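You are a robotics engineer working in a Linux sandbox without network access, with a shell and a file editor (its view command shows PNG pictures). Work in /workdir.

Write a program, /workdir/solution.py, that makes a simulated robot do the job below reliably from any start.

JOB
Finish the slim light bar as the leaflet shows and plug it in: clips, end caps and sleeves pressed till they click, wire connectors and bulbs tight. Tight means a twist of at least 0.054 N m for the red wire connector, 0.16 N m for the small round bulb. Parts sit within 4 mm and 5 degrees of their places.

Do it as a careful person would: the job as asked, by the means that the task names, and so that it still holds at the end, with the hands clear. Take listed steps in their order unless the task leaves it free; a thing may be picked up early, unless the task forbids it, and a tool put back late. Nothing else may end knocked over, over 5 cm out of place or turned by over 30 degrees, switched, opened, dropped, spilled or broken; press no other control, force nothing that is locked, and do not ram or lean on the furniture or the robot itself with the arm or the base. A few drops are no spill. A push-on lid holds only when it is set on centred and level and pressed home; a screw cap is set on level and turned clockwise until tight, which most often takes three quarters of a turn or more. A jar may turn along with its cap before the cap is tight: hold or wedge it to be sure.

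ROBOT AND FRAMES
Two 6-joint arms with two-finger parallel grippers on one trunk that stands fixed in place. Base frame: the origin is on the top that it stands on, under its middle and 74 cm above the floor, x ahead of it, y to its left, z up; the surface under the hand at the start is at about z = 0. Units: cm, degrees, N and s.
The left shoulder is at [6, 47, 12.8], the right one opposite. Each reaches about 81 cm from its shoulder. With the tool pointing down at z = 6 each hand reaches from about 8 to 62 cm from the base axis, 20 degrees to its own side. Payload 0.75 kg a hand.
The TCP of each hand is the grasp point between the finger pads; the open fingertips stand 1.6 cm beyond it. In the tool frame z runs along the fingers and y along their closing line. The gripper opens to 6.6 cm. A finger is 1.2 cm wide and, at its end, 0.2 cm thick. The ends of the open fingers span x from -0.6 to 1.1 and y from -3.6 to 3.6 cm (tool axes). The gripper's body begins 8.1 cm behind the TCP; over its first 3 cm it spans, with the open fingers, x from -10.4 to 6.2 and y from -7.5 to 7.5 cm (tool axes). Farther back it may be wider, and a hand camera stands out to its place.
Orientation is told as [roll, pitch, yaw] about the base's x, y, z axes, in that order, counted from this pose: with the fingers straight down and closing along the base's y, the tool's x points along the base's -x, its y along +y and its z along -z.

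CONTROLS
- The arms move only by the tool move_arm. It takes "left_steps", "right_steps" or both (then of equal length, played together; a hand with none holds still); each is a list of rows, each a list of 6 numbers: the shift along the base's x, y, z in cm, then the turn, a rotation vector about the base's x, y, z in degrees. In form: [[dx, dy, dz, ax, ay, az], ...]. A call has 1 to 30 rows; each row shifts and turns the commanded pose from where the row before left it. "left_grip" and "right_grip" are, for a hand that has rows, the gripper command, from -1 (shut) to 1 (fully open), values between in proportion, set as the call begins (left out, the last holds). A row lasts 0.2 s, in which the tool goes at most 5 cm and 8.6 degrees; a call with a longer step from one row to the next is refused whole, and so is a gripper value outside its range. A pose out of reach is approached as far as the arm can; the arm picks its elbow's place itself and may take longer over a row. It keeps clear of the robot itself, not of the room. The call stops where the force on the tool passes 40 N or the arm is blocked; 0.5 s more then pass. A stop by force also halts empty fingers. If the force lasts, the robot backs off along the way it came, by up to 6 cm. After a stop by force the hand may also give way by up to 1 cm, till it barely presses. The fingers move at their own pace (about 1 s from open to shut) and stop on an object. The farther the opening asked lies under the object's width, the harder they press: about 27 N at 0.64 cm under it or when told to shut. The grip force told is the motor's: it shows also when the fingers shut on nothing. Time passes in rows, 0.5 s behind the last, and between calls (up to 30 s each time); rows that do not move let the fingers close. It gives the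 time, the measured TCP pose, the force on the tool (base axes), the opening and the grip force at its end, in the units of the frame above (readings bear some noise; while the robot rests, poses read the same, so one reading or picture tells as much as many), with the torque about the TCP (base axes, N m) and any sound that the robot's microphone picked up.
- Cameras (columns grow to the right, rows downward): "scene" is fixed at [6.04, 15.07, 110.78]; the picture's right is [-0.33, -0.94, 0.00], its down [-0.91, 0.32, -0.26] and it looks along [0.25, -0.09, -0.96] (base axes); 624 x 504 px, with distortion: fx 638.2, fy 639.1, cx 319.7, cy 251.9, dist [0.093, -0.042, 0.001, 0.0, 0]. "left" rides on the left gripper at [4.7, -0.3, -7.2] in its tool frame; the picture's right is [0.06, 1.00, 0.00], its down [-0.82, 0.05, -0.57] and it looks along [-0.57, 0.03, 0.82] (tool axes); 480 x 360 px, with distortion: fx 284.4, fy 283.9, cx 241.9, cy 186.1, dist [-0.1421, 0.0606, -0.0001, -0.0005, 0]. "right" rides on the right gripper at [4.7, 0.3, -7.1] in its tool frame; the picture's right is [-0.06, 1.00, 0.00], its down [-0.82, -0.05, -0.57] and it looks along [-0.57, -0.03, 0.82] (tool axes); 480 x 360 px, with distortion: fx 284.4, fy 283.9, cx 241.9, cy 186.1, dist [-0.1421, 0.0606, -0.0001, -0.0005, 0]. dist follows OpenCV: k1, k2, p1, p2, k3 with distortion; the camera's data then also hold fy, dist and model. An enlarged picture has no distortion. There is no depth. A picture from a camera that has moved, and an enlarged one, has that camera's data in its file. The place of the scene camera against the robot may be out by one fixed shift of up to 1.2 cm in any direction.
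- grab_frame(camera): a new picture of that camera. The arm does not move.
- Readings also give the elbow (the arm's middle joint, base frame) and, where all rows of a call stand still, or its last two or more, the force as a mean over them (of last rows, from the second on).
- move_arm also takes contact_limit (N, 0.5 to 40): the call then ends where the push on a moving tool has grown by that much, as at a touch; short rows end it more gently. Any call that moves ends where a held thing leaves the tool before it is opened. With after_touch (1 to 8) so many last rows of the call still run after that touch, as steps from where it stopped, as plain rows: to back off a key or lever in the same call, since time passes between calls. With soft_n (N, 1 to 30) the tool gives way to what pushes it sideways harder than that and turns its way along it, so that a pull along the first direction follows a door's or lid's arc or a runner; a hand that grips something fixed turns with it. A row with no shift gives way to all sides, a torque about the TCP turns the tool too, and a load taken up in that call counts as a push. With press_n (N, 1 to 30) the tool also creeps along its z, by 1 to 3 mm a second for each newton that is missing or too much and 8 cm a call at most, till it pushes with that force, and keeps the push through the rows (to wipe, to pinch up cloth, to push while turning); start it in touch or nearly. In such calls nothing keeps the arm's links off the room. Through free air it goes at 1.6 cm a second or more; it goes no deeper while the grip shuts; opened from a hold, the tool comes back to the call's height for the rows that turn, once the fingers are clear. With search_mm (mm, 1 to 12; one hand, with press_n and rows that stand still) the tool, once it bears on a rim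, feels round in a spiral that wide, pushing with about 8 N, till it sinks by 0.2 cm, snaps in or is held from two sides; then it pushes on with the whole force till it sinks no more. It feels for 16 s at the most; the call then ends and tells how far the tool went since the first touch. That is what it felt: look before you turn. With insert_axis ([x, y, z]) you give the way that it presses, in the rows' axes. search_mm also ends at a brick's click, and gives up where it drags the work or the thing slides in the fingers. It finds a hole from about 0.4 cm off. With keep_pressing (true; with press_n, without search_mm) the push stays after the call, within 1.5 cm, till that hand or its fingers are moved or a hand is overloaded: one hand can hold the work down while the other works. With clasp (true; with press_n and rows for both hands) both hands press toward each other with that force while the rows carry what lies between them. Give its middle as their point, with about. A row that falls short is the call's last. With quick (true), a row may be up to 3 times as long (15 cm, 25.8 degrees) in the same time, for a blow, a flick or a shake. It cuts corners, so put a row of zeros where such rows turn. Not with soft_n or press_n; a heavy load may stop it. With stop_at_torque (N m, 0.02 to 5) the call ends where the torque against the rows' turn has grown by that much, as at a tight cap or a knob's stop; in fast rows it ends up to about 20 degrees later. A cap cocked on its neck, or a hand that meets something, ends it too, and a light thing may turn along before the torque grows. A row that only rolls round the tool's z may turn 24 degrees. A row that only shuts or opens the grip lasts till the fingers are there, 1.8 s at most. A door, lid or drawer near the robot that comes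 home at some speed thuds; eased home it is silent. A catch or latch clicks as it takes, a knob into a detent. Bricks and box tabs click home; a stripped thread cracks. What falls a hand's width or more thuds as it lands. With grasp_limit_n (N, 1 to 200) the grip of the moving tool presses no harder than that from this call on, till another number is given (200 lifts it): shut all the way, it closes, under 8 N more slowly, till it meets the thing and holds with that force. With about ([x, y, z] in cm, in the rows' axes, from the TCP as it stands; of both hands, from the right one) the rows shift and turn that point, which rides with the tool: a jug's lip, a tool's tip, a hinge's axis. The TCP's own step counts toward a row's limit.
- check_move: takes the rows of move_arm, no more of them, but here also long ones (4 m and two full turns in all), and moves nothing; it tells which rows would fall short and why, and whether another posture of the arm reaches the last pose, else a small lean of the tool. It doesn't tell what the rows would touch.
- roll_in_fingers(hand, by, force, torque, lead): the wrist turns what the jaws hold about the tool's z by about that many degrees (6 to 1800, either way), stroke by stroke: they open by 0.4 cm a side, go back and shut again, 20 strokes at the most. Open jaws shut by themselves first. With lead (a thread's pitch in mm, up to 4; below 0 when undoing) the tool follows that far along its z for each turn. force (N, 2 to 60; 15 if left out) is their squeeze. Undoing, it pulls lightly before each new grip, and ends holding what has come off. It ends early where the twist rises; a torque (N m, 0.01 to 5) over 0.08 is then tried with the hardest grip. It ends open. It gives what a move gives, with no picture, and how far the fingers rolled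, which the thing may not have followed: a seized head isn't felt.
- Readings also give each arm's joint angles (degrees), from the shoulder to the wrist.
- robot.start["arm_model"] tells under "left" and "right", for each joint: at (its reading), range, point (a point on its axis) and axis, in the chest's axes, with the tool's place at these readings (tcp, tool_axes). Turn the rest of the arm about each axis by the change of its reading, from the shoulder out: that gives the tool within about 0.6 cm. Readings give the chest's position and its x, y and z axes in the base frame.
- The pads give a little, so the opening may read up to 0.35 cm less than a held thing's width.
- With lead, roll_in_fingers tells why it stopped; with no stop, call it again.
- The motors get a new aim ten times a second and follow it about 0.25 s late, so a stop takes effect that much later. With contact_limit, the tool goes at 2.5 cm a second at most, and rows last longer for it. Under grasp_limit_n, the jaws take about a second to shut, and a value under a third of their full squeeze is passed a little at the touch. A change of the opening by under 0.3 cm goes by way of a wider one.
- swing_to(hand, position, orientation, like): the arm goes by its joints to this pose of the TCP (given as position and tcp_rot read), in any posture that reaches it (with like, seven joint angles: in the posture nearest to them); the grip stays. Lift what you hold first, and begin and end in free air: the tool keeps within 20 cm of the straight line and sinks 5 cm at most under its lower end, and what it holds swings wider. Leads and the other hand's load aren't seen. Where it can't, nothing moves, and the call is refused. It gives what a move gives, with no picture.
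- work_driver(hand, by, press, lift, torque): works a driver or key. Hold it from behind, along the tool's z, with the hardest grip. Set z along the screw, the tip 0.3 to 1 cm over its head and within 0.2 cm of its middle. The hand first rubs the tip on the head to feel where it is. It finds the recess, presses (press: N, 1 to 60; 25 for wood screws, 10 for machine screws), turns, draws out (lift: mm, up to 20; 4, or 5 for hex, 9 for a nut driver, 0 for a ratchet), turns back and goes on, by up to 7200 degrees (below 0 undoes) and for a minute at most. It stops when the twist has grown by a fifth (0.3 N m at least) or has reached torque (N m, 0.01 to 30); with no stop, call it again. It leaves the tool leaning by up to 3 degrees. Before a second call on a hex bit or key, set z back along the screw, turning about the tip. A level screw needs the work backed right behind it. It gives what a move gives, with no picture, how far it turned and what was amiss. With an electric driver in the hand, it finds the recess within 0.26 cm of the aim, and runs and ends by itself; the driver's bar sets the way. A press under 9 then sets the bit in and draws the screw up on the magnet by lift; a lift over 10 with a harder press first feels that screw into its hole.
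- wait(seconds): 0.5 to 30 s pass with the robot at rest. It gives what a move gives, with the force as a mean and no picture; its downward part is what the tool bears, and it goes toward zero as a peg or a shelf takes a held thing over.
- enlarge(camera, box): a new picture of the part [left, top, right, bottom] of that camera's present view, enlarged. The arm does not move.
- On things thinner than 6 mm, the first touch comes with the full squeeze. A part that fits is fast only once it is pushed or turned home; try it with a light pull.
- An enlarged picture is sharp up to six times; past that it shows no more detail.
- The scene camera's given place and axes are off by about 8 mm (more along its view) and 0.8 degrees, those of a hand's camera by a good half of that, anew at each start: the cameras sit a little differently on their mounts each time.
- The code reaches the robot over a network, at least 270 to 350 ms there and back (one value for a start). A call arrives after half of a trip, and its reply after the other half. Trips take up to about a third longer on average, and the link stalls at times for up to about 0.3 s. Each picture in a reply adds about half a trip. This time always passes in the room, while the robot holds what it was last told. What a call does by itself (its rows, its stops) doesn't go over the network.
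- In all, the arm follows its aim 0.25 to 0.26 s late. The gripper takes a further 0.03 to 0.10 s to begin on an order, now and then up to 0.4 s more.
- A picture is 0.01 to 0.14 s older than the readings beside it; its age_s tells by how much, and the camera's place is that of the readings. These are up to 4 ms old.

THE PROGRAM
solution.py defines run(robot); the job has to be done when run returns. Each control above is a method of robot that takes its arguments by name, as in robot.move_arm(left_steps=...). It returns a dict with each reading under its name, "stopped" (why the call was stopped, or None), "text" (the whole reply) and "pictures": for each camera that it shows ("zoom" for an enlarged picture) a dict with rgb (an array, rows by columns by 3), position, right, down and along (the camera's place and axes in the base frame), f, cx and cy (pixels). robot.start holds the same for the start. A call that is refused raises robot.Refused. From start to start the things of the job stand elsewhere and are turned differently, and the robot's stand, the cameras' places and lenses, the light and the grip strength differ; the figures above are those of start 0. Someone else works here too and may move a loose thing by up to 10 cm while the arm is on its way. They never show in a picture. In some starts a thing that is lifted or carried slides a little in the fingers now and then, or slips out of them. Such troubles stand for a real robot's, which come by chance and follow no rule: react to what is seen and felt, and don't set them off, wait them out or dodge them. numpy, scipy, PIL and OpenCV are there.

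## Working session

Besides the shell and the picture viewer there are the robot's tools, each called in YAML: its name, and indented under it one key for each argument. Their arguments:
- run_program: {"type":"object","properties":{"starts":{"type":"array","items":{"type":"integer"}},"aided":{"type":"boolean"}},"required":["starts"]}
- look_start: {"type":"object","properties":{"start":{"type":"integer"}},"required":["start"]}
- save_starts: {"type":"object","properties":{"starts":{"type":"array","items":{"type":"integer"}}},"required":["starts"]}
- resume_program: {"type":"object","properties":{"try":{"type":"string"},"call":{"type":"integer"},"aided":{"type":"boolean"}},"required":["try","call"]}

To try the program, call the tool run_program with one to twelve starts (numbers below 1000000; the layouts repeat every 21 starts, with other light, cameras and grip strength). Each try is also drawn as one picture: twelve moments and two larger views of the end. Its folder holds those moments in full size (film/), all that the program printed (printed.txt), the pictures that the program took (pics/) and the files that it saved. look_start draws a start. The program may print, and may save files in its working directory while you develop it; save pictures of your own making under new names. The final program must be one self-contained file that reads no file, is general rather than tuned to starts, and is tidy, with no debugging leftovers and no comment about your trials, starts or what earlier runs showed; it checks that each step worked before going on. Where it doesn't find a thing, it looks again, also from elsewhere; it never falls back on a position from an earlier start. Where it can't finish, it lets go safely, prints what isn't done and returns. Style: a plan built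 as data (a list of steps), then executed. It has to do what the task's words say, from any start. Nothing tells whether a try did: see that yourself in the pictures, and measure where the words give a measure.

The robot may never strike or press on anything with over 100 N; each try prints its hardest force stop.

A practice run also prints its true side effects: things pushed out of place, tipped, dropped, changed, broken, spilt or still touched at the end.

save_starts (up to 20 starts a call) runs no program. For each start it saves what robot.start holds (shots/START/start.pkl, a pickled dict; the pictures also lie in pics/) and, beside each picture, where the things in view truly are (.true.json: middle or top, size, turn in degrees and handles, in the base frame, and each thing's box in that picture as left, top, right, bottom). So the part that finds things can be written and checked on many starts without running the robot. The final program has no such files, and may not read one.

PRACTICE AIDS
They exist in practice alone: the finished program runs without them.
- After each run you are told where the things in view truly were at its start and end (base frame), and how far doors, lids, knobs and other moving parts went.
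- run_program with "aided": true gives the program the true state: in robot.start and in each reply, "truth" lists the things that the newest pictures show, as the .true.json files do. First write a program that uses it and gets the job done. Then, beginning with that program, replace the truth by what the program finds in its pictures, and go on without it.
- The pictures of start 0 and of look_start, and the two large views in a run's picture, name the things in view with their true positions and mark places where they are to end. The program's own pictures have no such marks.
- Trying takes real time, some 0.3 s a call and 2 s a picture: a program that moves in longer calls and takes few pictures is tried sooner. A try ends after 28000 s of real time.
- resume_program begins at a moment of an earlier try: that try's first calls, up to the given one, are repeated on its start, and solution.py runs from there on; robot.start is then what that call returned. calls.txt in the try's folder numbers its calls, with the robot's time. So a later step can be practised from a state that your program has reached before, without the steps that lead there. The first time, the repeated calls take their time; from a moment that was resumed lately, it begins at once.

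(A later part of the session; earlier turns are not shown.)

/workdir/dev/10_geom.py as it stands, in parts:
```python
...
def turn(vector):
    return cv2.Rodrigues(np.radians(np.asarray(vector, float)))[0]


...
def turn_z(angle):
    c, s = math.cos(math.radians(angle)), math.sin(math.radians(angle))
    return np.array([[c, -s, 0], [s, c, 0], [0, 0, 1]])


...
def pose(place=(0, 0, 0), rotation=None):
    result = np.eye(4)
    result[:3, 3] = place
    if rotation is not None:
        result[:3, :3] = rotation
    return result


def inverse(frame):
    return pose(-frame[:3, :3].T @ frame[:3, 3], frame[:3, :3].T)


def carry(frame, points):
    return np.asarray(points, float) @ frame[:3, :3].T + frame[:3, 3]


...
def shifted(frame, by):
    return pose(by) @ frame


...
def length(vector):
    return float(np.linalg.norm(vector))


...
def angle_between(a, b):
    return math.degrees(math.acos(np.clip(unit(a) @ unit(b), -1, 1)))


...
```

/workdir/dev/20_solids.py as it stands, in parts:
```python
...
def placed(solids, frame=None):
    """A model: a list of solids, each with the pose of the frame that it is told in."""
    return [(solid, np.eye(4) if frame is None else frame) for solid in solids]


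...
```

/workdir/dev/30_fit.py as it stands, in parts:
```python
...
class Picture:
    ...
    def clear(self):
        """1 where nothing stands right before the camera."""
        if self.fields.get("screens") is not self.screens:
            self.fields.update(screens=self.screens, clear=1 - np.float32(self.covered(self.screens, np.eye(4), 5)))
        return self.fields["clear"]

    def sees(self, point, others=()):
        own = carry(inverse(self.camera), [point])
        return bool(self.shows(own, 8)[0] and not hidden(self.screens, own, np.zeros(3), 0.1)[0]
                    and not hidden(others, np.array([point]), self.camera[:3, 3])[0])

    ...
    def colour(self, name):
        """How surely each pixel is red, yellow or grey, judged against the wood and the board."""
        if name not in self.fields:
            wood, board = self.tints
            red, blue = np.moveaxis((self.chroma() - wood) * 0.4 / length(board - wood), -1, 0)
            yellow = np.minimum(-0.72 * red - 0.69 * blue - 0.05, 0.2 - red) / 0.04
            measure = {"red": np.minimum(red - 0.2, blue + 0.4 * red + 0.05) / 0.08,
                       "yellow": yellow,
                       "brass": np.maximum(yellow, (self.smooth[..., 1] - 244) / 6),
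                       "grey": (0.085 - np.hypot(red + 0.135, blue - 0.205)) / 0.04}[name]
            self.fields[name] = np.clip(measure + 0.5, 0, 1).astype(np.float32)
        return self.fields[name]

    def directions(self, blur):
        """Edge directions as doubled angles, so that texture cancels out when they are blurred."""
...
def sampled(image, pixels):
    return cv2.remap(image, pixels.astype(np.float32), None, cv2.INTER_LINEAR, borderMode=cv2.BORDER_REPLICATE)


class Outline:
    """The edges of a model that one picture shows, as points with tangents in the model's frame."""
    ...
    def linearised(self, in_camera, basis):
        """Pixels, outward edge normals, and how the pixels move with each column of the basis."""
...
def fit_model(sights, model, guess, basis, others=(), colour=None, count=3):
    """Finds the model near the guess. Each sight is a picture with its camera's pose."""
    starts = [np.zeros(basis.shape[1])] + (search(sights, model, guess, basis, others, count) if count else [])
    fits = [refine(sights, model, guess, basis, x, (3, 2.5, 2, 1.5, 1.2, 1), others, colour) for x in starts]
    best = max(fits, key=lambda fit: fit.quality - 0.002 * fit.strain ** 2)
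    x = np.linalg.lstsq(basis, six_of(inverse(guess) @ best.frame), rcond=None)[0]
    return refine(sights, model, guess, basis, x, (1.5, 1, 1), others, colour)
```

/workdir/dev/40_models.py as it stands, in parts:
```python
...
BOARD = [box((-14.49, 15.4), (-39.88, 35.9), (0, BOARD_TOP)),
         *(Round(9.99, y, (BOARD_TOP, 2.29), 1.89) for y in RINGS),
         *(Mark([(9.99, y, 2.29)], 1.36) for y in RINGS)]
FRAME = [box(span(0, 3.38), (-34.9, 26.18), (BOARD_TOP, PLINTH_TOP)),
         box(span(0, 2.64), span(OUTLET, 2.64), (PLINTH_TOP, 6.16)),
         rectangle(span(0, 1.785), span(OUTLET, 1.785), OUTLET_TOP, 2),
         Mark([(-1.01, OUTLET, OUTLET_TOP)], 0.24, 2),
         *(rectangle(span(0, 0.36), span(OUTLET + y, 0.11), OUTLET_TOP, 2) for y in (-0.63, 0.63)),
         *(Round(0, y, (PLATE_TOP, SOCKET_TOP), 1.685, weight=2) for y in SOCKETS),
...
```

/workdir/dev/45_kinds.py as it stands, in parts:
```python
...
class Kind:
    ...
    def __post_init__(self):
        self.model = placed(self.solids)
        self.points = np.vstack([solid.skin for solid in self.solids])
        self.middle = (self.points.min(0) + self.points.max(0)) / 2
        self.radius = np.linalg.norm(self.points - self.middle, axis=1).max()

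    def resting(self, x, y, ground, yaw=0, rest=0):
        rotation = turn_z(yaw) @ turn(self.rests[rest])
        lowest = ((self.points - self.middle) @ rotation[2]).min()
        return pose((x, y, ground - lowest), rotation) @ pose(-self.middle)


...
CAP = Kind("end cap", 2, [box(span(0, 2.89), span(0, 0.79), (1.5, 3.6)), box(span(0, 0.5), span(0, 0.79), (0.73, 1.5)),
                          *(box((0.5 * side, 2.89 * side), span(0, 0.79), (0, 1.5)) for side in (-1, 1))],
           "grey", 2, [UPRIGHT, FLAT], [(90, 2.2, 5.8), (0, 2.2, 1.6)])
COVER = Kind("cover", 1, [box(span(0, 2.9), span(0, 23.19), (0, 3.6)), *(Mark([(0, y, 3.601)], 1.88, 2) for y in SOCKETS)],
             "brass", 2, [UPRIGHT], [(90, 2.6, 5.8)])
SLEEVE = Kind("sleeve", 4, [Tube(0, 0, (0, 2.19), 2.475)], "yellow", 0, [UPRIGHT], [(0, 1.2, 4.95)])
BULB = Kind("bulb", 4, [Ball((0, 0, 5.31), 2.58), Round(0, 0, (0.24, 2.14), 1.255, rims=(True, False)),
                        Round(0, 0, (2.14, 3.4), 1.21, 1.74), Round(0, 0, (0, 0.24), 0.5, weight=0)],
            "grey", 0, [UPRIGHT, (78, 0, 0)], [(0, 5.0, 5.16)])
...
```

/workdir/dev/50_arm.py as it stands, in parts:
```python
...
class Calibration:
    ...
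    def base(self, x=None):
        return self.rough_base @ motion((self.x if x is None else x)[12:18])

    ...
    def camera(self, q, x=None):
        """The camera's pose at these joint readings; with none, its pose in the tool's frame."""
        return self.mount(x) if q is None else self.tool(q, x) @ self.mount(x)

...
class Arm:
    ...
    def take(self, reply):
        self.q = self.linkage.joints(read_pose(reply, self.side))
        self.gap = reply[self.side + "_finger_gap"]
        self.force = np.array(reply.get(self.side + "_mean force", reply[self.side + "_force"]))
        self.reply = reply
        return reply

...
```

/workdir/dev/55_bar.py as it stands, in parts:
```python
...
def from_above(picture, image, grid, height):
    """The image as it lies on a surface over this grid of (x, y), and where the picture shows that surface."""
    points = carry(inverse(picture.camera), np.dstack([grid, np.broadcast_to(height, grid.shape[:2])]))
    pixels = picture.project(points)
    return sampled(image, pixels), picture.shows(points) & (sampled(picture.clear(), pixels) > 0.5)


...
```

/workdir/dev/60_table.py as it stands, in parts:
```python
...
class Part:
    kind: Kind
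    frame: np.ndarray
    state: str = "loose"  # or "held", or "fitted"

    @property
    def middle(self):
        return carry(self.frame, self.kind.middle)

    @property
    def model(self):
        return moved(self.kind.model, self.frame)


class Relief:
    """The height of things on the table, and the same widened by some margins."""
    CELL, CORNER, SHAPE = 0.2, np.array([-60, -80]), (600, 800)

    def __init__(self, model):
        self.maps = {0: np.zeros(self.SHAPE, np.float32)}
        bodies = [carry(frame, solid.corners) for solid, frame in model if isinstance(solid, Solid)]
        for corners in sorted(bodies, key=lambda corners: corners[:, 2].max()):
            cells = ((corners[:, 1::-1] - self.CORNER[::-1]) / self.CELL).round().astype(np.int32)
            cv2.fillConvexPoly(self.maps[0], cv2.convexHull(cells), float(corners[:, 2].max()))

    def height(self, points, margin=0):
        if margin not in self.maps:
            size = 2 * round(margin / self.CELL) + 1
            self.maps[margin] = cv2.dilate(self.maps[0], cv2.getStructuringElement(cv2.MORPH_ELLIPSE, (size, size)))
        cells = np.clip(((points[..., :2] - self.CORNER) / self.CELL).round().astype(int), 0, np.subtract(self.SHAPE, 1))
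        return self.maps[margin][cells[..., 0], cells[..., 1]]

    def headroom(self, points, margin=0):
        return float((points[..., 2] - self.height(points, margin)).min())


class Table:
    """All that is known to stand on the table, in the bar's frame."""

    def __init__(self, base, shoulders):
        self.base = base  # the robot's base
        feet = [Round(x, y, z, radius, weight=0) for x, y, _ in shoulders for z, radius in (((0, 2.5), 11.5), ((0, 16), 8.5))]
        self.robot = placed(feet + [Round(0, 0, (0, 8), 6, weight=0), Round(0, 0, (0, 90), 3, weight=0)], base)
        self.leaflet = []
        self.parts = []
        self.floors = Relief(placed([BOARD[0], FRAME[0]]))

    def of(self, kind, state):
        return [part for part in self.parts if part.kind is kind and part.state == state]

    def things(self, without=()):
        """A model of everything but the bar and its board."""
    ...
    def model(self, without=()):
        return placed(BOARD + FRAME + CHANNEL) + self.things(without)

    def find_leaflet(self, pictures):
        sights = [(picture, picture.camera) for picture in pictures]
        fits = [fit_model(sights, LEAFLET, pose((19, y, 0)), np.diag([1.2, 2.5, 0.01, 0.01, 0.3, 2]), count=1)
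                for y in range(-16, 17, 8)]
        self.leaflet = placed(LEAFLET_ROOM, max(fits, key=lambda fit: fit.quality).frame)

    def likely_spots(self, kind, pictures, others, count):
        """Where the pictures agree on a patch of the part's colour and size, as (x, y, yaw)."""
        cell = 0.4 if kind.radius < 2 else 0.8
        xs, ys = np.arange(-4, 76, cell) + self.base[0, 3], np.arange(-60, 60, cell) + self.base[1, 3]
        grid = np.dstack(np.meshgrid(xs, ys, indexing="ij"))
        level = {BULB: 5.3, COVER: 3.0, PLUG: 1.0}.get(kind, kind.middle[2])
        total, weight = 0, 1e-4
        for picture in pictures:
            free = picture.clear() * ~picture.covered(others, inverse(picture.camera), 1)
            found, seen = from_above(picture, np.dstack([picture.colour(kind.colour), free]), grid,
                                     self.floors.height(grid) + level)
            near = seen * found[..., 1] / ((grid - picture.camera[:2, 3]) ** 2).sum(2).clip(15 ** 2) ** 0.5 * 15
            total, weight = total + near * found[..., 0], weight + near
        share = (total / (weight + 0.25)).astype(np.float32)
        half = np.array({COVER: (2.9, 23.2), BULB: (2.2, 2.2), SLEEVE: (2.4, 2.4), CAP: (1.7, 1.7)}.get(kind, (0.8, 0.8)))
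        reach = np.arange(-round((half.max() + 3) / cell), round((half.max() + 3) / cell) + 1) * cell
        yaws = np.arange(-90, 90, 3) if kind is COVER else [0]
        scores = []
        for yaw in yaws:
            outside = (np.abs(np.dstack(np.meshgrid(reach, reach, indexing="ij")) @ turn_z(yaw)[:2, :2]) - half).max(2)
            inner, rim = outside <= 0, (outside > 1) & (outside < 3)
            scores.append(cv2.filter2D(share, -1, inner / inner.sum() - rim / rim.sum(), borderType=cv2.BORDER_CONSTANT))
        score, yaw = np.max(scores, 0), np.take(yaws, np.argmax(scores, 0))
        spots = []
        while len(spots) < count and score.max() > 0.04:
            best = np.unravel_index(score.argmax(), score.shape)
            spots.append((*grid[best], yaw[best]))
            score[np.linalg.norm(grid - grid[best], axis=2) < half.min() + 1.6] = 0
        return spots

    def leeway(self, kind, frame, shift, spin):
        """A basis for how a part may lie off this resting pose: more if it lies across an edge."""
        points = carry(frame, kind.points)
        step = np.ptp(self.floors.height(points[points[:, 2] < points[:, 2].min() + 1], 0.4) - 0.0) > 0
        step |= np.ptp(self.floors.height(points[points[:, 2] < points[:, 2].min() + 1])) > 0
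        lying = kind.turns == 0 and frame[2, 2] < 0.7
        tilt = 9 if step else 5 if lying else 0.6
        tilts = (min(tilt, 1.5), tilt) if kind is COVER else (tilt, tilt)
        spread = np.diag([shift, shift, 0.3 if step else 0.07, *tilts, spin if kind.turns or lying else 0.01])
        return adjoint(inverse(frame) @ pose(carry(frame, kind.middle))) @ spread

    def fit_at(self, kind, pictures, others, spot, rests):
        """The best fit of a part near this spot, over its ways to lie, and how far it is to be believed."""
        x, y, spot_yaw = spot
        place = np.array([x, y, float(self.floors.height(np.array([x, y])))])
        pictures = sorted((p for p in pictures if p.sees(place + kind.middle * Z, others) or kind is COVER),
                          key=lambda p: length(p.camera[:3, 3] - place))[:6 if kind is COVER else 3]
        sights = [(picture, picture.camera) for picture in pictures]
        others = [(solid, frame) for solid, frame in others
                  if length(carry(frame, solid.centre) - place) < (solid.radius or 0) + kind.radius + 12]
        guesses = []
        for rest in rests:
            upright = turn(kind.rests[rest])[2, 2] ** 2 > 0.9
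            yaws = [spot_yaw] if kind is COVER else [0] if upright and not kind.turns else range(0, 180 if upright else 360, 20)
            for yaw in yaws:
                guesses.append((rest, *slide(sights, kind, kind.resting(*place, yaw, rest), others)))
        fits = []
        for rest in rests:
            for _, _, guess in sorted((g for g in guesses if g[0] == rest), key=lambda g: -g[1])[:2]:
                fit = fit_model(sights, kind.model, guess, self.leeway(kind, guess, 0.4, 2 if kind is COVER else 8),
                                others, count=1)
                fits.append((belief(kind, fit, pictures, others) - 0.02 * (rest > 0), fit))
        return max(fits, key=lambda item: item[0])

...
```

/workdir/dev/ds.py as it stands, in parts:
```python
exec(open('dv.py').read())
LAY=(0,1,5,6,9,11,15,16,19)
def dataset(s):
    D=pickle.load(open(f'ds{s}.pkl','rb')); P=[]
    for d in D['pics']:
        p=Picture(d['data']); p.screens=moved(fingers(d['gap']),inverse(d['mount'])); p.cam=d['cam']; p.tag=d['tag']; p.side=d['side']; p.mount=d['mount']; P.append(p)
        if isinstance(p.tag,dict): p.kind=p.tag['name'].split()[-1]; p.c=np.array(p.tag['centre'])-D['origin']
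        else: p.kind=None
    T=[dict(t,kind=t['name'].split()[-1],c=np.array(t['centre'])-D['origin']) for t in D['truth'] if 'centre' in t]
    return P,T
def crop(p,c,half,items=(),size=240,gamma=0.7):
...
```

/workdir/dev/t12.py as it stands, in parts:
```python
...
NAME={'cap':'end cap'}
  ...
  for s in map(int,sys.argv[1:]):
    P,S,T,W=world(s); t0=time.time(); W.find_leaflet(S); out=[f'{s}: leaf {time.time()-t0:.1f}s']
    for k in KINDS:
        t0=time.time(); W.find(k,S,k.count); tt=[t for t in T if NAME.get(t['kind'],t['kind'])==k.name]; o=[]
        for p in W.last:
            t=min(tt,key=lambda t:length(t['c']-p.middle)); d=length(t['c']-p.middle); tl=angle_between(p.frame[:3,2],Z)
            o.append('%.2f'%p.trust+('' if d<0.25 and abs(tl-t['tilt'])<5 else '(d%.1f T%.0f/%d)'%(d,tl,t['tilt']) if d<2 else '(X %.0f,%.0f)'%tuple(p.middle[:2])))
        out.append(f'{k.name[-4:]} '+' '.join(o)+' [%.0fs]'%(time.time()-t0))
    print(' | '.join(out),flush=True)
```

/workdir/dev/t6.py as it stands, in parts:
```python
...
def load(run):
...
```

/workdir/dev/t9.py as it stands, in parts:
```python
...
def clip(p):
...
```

View /workdir/pics/a.png

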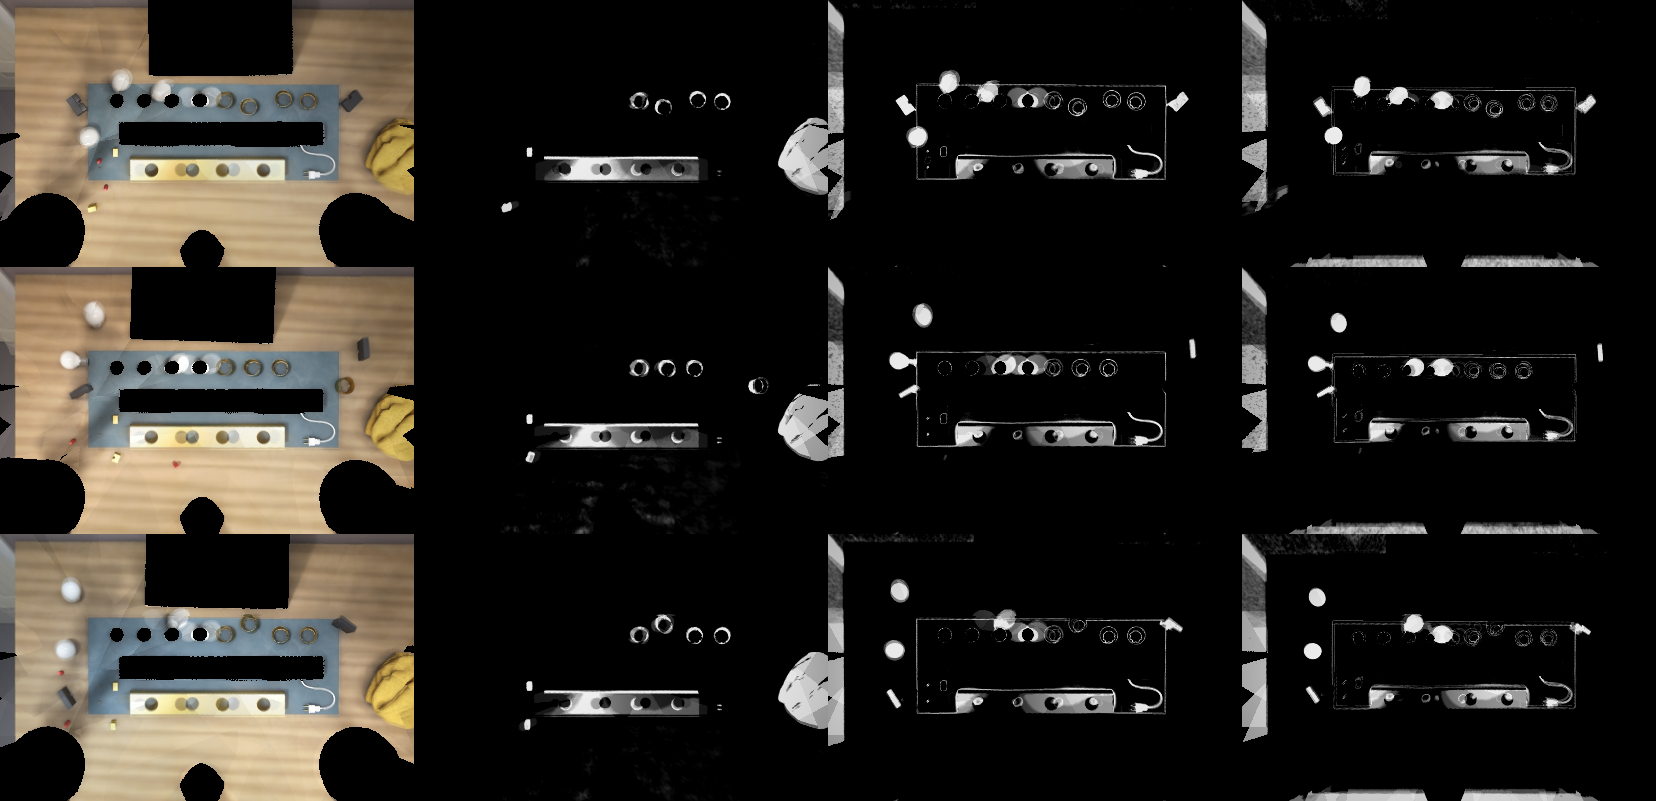

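```bash
cd /workdir/dev; python3 - <<'E'
s=open('30_fit.py').read()
s=s.replace('''                       "grey": (0.085''','''                       "bare": (0.09 - np.minimum(np.hypot(red, blue), np.hypot(red + 0.28, blue - 0.29))) / 0.04,
                       "grey": (0.085''').replace("How surely each pixel is red, yellow or grey, judged against the wood and the board.","How surely each pixel has this colour, judged against those of the bare wood and board.")
open('30_fit.py','w').write(s)
s=open('45_kinds.py').read()
s=s.replace('''        self.middle = (self.points.min(0) + self.points.max(0)) / 2
''','''        bodies = [solid for solid in self.solids if isinstance(solid, Solid)]
        self.middle = np.average([body.centre for body in bodies], 0, [body.hull.volume for body in bodies]) * Z
''')
open('45_kinds.py','w').write(s)
s=open('60_table.py').read()
i=s.index('    def likely_spots'); j=s.index('    def leeway')
s=s[:i]+'''    def vote(self, pictures, colour, level, others=()):
        """For each cell of the table, how far the pictures agree on this colour at this height over it."""
        total, weight = 0, 0.25
        for picture in pictures:
            free = ~picture.covered(others, inverse(picture.camera), 1)
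            found, seen = from_above(picture, np.dstack([picture.colour(colour), free]), self.grid, self.ground + level)
            near = seen * found[..., 1] * 15 / np.linalg.norm(self.grid - picture.camera[:2, 3], axis=2).clip(15)
            total, weight = total + near * found[..., 0], weight + near
        return np.float32(total / weight)

    def find_clutter(self, pictures):
        """Big patches that are not bare table: a cloth, the floor beyond the edge."""
        covered = np.uint8((self.vote(pictures, "bare", 0) < 0.2) & (self.ground == 0))
        self.clutter = cv2.dilate(cv2.erode(covered, disc(4.5 / self.CELL)), disc(5.5 / self.CELL)) > 0

    def likely_spots(self, kind, pictures, others, count):
        """Where the pictures agree on a patch of the part's colour and size, as (x, y, yaw)."""
        share = self.vote(pictures, kind.colour, carry(kind.resting(0, 0, 0), kind.middle)[2], others) * ~self.clutter
        half = np.array({COVER: (2.9, 23.2), BULB: (2.3, 2.3), SLEEVE: (2.9, 2.9), CAP: (1.6, 1.6)}.get(kind, (0.8, 0.8)))
        reach = np.arange(-round((half.max() + 3) / self.CELL), round((half.max() + 3) / self.CELL) + 1) * self.CELL
        around = np.dstack(np.meshgrid(reach, reach, indexing="ij"))
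        yaws = np.arange(-90, 90, 3) if kind is COVER else [0]
        scores = []
        for yaw in yaws:
            outside = ((np.abs(around @ turn_z(yaw)[:2, :2]) - half).max(2) if kind is COVER
                       else np.linalg.norm(around, axis=2) - half[0])
            inner = (outside <= 0) & (outside > (-1.1 if kind is SLEEVE else -9))
            rim = (outside > 1) & (outside < 2.5) | (outside < -1.7) & (kind is SLEEVE)
            scores.append(cv2.filter2D(share, -1, inner / inner.sum() - rim / rim.sum(), borderType=cv2.BORDER_CONSTANT))
        score, yaw = np.max(scores, 0), np.take(yaws, np.argmax(scores, 0))
        spots = []
        while len(spots) < count and score.max() > 0.05:
            best = np.unravel_index(score.argmax(), score.shape)
            spots.append((*self.grid[best], yaw[best]))
            score[np.linalg.norm(self.grid - self.grid[best], axis=2) < half[0] + 1.6] = 0
        return spots

'''+s[j:]
s=s.replace('''        self.floors = Relief(placed([BOARD[0], FRAME[0]]))
''','''        self.floors = Relief(placed([BOARD[0], FRAME[0]]))
        xs, ys = np.arange(-4, 76, self.CELL), np.arange(-62, 62, self.CELL)
        self.grid = np.dstack(np.meshgrid(xs, ys, indexing="ij")) + base[:2, 3]
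        self.ground = self.floors.height(self.grid)
        self.clutter = np.zeros(self.ground.shape, bool)
''').replace('''in the bar's frame."""

    def __init__(self, base, shoulders):''','''in the bar's frame."""
    CELL = 0.4

    def __init__(self, base, shoulders):''')
s=s.replace('''            size = 2 * round(margin / self.CELL) + 1
            self.maps[margin] = cv2.dilate(self.maps[0], cv2.getStructuringElement(cv2.MORPH_ELLIPSE, (size, size)))''','''            self.maps[margin] = cv2.dilate(self.maps[0], disc(margin / self.CELL))''')
s=s.replace('''class Relief:''','''def disc(radius):
    return cv2.getStructuringElement(cv2.MORPH_ELLIPSE, (2 * round(radius) + 1,) * 2)


class Relief:''')
s=s.replace('''        step = np.ptp(self.floors.height(points[points[:, 2] < points[:, 2].min() + 1], 0.4) - 0.0) > 0
        step |= np.ptp(self.floors.height(points[points[:, 2] < points[:, 2].min() + 1])) > 0
''','''        foot = points[points[:, 2] < points[:, 2].min() + 1]
        step = self.floors.height(foot, 0.4).max() > self.floors.height(foot).min()
''')
open('60_table.py','w').write(s)
s=open('t12.py').read()
s=s.replace("W.find_leaflet(S);","W.find_leaflet(S); W.find_clutter(S);")
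s=s.replace("d=length(t['c']-p.middle)","d=length(t['c']-carry(p.frame,(0,0,t['size'][2]/2)))")
open('t12.py','w').write(s)
E
(python3 t12.py 0 1 5 6 9 & python3 t12.py 11 15 16 19; wait)
```

```text
0: leaf 3.5s | over 0.88 0.39(X -14,6) [1s] | bulb 0.78 0.68 0.66 0.56 0.16(X -11,59) 0.14(X -37,39) [4s] | eeve 0.83 0.80 0.79 0.77 0.24(X -19,37) 0.08(X -5,24) [1s] | plug 0.76 0.35(X 14,-36) 0.30(X 6,35) [3s] |  cap 0.65 0.60 0.18(X -11,58) 0.08(X -9,60) [7s] | clip 0.80 0.72 0.44(X -9,-49) 0.05(X -39,12) [8s] | ctor 0.80 0.79 [2s]
11: leaf 2.7s | over 0.91 0.44(X -17,3) [1s] | bulb 0.82 0.80 0.80 0.60(X 4,49) 0.24(X -9,-35) 0.15(X -41,1) [4s] | eeve 0.81 0.80 0.78 0.77 0.28(X -16,29) 0.08(X 13,-8) [2s] | plug 0.74 0.47(X 3,31) 0.36(X 20,-33) [3s] |  cap 0.77 0.73 0.29(X -3,-27) [9s] | clip 0.82 0.65(d0.3 T83/25) 0.07(X -40,-23) 0.04(X -33,-21) [11s] | ctor 0.82 0.81 [2s]
15: leaf 4.2s | over 0.93 0.45(X -10,-7) [2s] | bulb 0.85 0.81 0.71 0.70 0.19(X 31,57) 0.17(X -4,57) [4s] | eeve 0.79 0.79 0.78 0.57(d0.6 T5/18) 0.21(X -14,35) 0.17(X -15,32) [2s] | plug 0.38(X 10,-39) 0.23(X 12,45) [3s] |  cap 0.64 0.56 0.52(X -12,-33) 0.43(X -24,56) [6s] | clip 0.71 0.59 0.21(X -13,-30) 0.07(X -41,12) [8s] | ctor 0.76 0.74 [2s]
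1: leaf 4.8s | over 0.93 0.44(X -9,3) [3s] | bulb 0.76 0.73 0.64 0.62 0.38(X -12,-32) 0.31(X 11,-42) [6s] | eeve 0.78(d0.4 T0/0) 0.74(d0.4 T0/0) 0.66 0.59 0.21(X -15,36) 0.12(X -11,32) [2s] | plug 0.60 0.38(X 8,40) [4s] |  cap 0.73 0.64(d0.3 T90/90) 0.41(X -2,-29) [8s] | clip 0.71 0.64 0.47(X 2,-55) 0.44(X -10,-49) [7s] | ctor 0.83 0.77 [2s]
16: leaf 3.4s | over 0.92 0.45(X -10,-4) [2s] | bulb 0.80 0.70 0.66 0.46(X 12,41) 0.20(X 3,37) 0.20(X -11,-30) [5s] | eeve 0.77(d0.3 T0/0) 0.75(d0.3 T0/0) 0.75(d0.5 T13/15) 0.73 0.21(X -6,26) 0.21(X -17,26) [1s] | plug 0.71 0.37(X 12,37) 0.31(X 4,36) [3s] |  cap 0.60 0.51(d0.3 T0/0) 0.42(X 11,39) [5s] | clip 0.73 0.62(d0.4 T0/90) 0.10(X -41,13) 0.03(X -36,-14) [6s] | ctor 0.77 0.75 [1s]
5: leaf 3.6s | over 0.84 0.36(X -15,8) [2s] | bulb 0.75 0.73 0.68 0.57 0.26(X 16,-36) 0.19(X 13,59) [5s] | eeve 0.79(d0.3 T0/0) 0.76(d0.3 T0/0) 0.67 0.66(d0.3 T0/0) 0.21(X -9,31) 0.06(X 1,29) [2s] | plug 0.70 0.42(X 1,34) [3s] |  cap 0.65 0.63(d1.0 T20/12) 0.33(X 10,58) 0.15(X 18,61) [5s] | clip 0.79 0.70 0.05(X -40,11) 0.01(X -33,-7) [6s] | ctor 0.82 0.75 [2s]
6: leaf 2.8s | over 0.91 0.47(X -10,8) [1s] | bulb 0.76 0.74 0.65 0.63 0.33(X -5,37) 0.21(X -11,-31) [5s] | eeve 0.70 0.69(d0.3 T0/0) 0.68 0.63(d0.3 T0/0) 0.24(X -11,29) 0.21(X -10,26) [1s] | plug 0.67 0.38(X 13,-41) 0.32(X -2,42) [2s] |  cap 0.58(d1.6 T13/90) 0.56 0.31(X 18,61) 0.24(X 15,60) [3s] | clip 0.85 0.78 0.06(X -40,12) 0.03(X -36,-15) [6s] | ctor 0.75 0.74 [1s]
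19: leaf 3.6s | over 0.90 0.45(X -10,-4) [2s] | bulb 0.69 0.68 0.68 0.66 0.20(X -12,-29) 0.20(X 11,-40) [5s] | eeve 0.78(d0.4 T0/0) 0.74(d0.4 T0/0) 0.71 0.63(d0.3 T0/0) 0.25(X -16,30) 0.22(X -6,26) [1s] | plug 0.71 0.22(X -8,44) 0.18(X -10,40) [3s] |  cap 0.60 0.55(d0.4 T13/15) 0.35(X -10,-24) [6s] | clip 0.75 0.71(d0.3 T0/90) 0.06(X -40,12) 0.02(X -37,-15) [7s] | ctor 0.81 0.78 [2s]
9: leaf 2.6s | over 0.89 0.46(X -10,4) [2s] | bulb 0.79 0.78 0.77 0.71 0.36(X 9,-41) 0.34(X 8,38) [3s] | eeve 0.72(d0.4 T0/0) 0.70 0.70(d0.4 T0/0) 0.59 0.25(X -24,34) 0.17(X -21,35) [1s] | plug 0.65 0.50(X 9,38) 0.35(X 11,-43) [2s] |  cap 0.82 0.56(d0.3 T104/105) 0.33(X -11,-23) [4s] | clip 0.81 0.74 0.05(X -39,11) 0.02(X -40,-23) [5s] | ctor 0.83 0.80 [1s]
```

```bash
cd /workdir/dev; python3 - <<'E'
s=open('60_table.py').read()
i=s.index('    def fit_at')
s=s[:i]+'''    def judge(self, kind, pictures, others, guess, shift=0.4, spin=8):
        """Fits a part near the guess. Gives it with how far it is to be believed."""
        place = carry(guess, kind.middle)
        others = [(solid, frame) for solid, frame in others
                  if length(carry(frame, solid.centre) - place) < (solid.radius or 0) + kind.radius + 12]
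        fit = fit_model([(picture, picture.camera) for picture in pictures], kind.model, guess,
                        self.leeway(kind, guess, shift, spin), others, count=1)
        inside, spill, area = 0, 0, 5
        for picture in pictures:
            in_camera = inverse(picture.camera)
            free = (picture.clear() > 0) & ~picture.covered(others, in_camera, 1)
            around = round(1.5 * picture.focus[0] / length(picture.camera[:3, 3] - place))
            own, near, far = (picture.covered(kind.model, in_camera @ fit.frame, margin) & free for margin in (0, 2, around))
            colour = picture.colour(kind.colour)
            inside, spill, area = inside + colour[own].sum(), spill + colour[far & ~near].sum(), area + own.sum()
        match = min(inside / area / (0.3 if kind is SLEEVE else 0.6), 1) ** 0.5 * (1 - min(0.7 * spill / area, 0.5))
        trust = fit.quality * match * fit.support / (fit.support + 3) - 0.003 * fit.strain ** 2
        return Part(kind, fit.frame, trust, (fit.support - 0.3 * fit.support / max(fit.quality, 0.01)) * match)

    def identify(self, kind, pictures, others, spot):
        """The best fit of a part near this spot, over all its ways to lie."""
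        place = np.array([*spot[:2], float(self.floors.height(np.array(spot[:2])))])
        pictures = sorted((p for p in pictures if p.sees(place + kind.middle, others) or kind is COVER),
                          key=lambda p: length(p.camera[:3, 3] - place))[:6 if kind is COVER else 3]
        parts = []
        for rest, rotation in enumerate(kind.rests):
            upright = turn(rotation)[2, 2] ** 2 > 0.9
            yaws = [spot[2]] if kind is COVER else [0] if upright and not kind.turns else range(0, 180 if upright else 360, 20)
            guesses = [slide(pictures, kind, kind.resting(*place, yaw, rest)) for yaw in yaws]
            for _, guess in sorted(guesses, key=lambda item: -item[0])[:2 if upright else 3]:
                parts.append(self.judge(kind, pictures, others, guess, spin=2 if kind is COVER else 8))
                parts[-1].evidence *= 0.95 if rest else 1
        self.last_all = parts
        return max(parts, key=lambda part: part.evidence)

    def find(self, kind, pictures):
        """Adds the parts of this kind that are not known yet, as far as the pictures show them."""
        wanted = kind.count - sum(part.kind is kind for part in self.parts)
        others, found = self.model()[1:], []
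        for spot in self.likely_spots(kind, pictures, others, wanted + 4):
            if sum(part.trust > 0.55 for part in found) < wanted:
                part = self.identify(kind, pictures, others, spot)
                if all(length(part.middle - other.middle) > min(kind.radius, 3) for other in found):
                    found.append(part)
        found.sort(key=lambda part: -part.trust)
        self.last = found
        self.parts += [part for part in found[:wanted] if part.trust > 0.4]


def slide(pictures, kind, guess):
    """Slides a part over the table to where its outline best meets the edges: the score and that pose."""
    steps = np.linspace(-1, 1, 11) * np.clip(0.6 * kind.radius, 0.8, 2.5)
    shifts = np.array(list(product(steps, steps)))
    score = np.zeros(len(shifts))
    for picture in pictures:
        in_camera = inverse(picture.camera) @ guess
        outline = Outline(picture, kind.model, in_camera, spacing=3)
        if len(outline.points):
            pixels, normals, rates = outline.linearised(in_camera, np.r_[guess[:2, :3].T, np.zeros((3, 2))])
            blur = int(np.clip(0.7 * np.abs(rates).max() * (steps[1] - steps[0]), 1, 5))
            found = sampled(picture.directions(blur), pixels + np.einsum("nik,hk->hni", rates, shifts))
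            doubled = np.c_[normals[:, 0] ** 2 - normals[:, 1] ** 2, 2 * normals.prod(1)]
            score += np.einsum("hnk,nk,n->h", found, doubled, outline.weights) / (outline.weights.sum() + 10)
    return score.max(), shifted(guess, (*shifts[score.argmax()], 0))
'''
s=s.replace('''    frame: np.ndarray
    state''','''    frame: np.ndarray
    trust: float  # how well its last picture bore it out, from 0 to 1
    evidence: float  # the same as an amount, to weigh one way to lie against another
    state''')
open('60_table.py','w').write(s)
s=open('t12.py').read()
s=s.replace("W.find(k,S,k.count)","W.find(k,S)")
s=s.replace("    print(' | '.join(out),flush=True)","""    print(' | '.join(out),flush=True); out=[]
    for p in P:
        if p.kind and p.kind!='cover':
            k=[k for k in KINDS if k.name==NAME.get(p.kind,p.kind)][0]; me=min([q for q in W.parts if q.kind is k],key=lambda q:length(q.middle-p.c))
            FT=[F for ss,t,F in pickle.load(open(f'fit_{p.kind}.pkl','rb'))[0] if ss==s and t['centre']==p.tag['centre']][0]
            if k is PLUG: FT=FT@pose((0,0,-1.6))
            for pics in ([p],[p]+S):
                r=W.identify(k,pics,W.model([me])[1:],(*me.middle[:2],0)); d=r.middle-carry(FT,k.middle); a=angle_between(r.frame[:3,2],FT[:3,2])
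                rival=max([q.evidence for q in W.last_all if angle_between(q.frame[:3,2],r.frame[:3,2])>40]+[0])/r.evidence
                if length(d)>0.12 or a>3 or rival>0.85 or r.trust<0.5: out.append('%s%d T%d tr%.2f d%s a%.0f riv%.2f'%(k.name[-4:],len(pics),p.tag['tilt'],r.trust,d,a,rival))
    print('     ','; '.join(out),flush=True)""")
open('t12.py','w').write(s)
E
(python3 t12.py 0 1 5 6 9 > /tmp/a & python3 t12.py 11 15 16 19; wait; cat /tmp/a)
```

```text
11: leaf 3.5s | over 0.91 [1s] | bulb 0.78 0.78 0.76 0.51 0.21(X -9,-34) 0.18(X 20,-33) 0.03(X -37,-1) 0.00(X -37,-20) [8s] | eeve 0.81 0.79 0.78 0.76 [1s] | plug 0.62 [2s] |  cap 0.70 0.37(d1.4 T90/0) 0.31(X -12,-33) 0.19(X -3,-28) 0.07(X 37,21) [12s] | clip 0.65(d0.4 T90/0) 0.63(d0.3 T88/25) [5s] | ctor 0.82 0.81 [2s]
0: leaf 3.6s | over 0.88 [1s] | bulb 0.74 0.66 0.65 0.36(X 14,4) 0.13(X -38,41) 0.08(X -10,-35) 0.04(X -12,60) 0.03(X -8,59) [7s] | eeve 0.83 0.80 0.79 0.78 [1s] | plug 0.65 [1s] |  cap 0.66 0.59 [3s] | clip 0.58(d0.4 T90/0) 0.56(d0.3 T90/0) [4s] | ctor 0.80 0.79 [2s]Traceback (most recent call last):
  File "/workdir/dev/t12.py", line 29, in <module>
    rival=max([q.evidence for q in W.last_all if angle_between(q.frame[:3,2],r.frame[:3,2])>40]+[0])/r.evidence
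          ~~~~~~~~~~~~~~~~~~~~~~~~~~~~~~~~~~~~~~~~~~~~~~~~~~~~~~~~~~~~~~~~~~~~~~~~~~~~~~~~~~~~~~~~~~^~~~~~~~~~~
ZeroDivisionError: float division by zero
Traceback (most recent call last):
  File "/workdir/dev/t12.py", line 29, in <module>
    rival=max([q.evidence for q in W.last_all if angle_between(q.frame[:3,2],r.frame[:3,2])>40]+[0])/r.evidence
          ~~~~~~~~~~~~~~~~~~~~~~~~~~~~~~~~~~~~~~~~~~~~~~~~~~~~~~~~~~~~~~~~~~~~~~~~~~~~~~~~~~~~~~~~~~^~~~~~~~~~~
ZeroDivisionError: float division by zero
```

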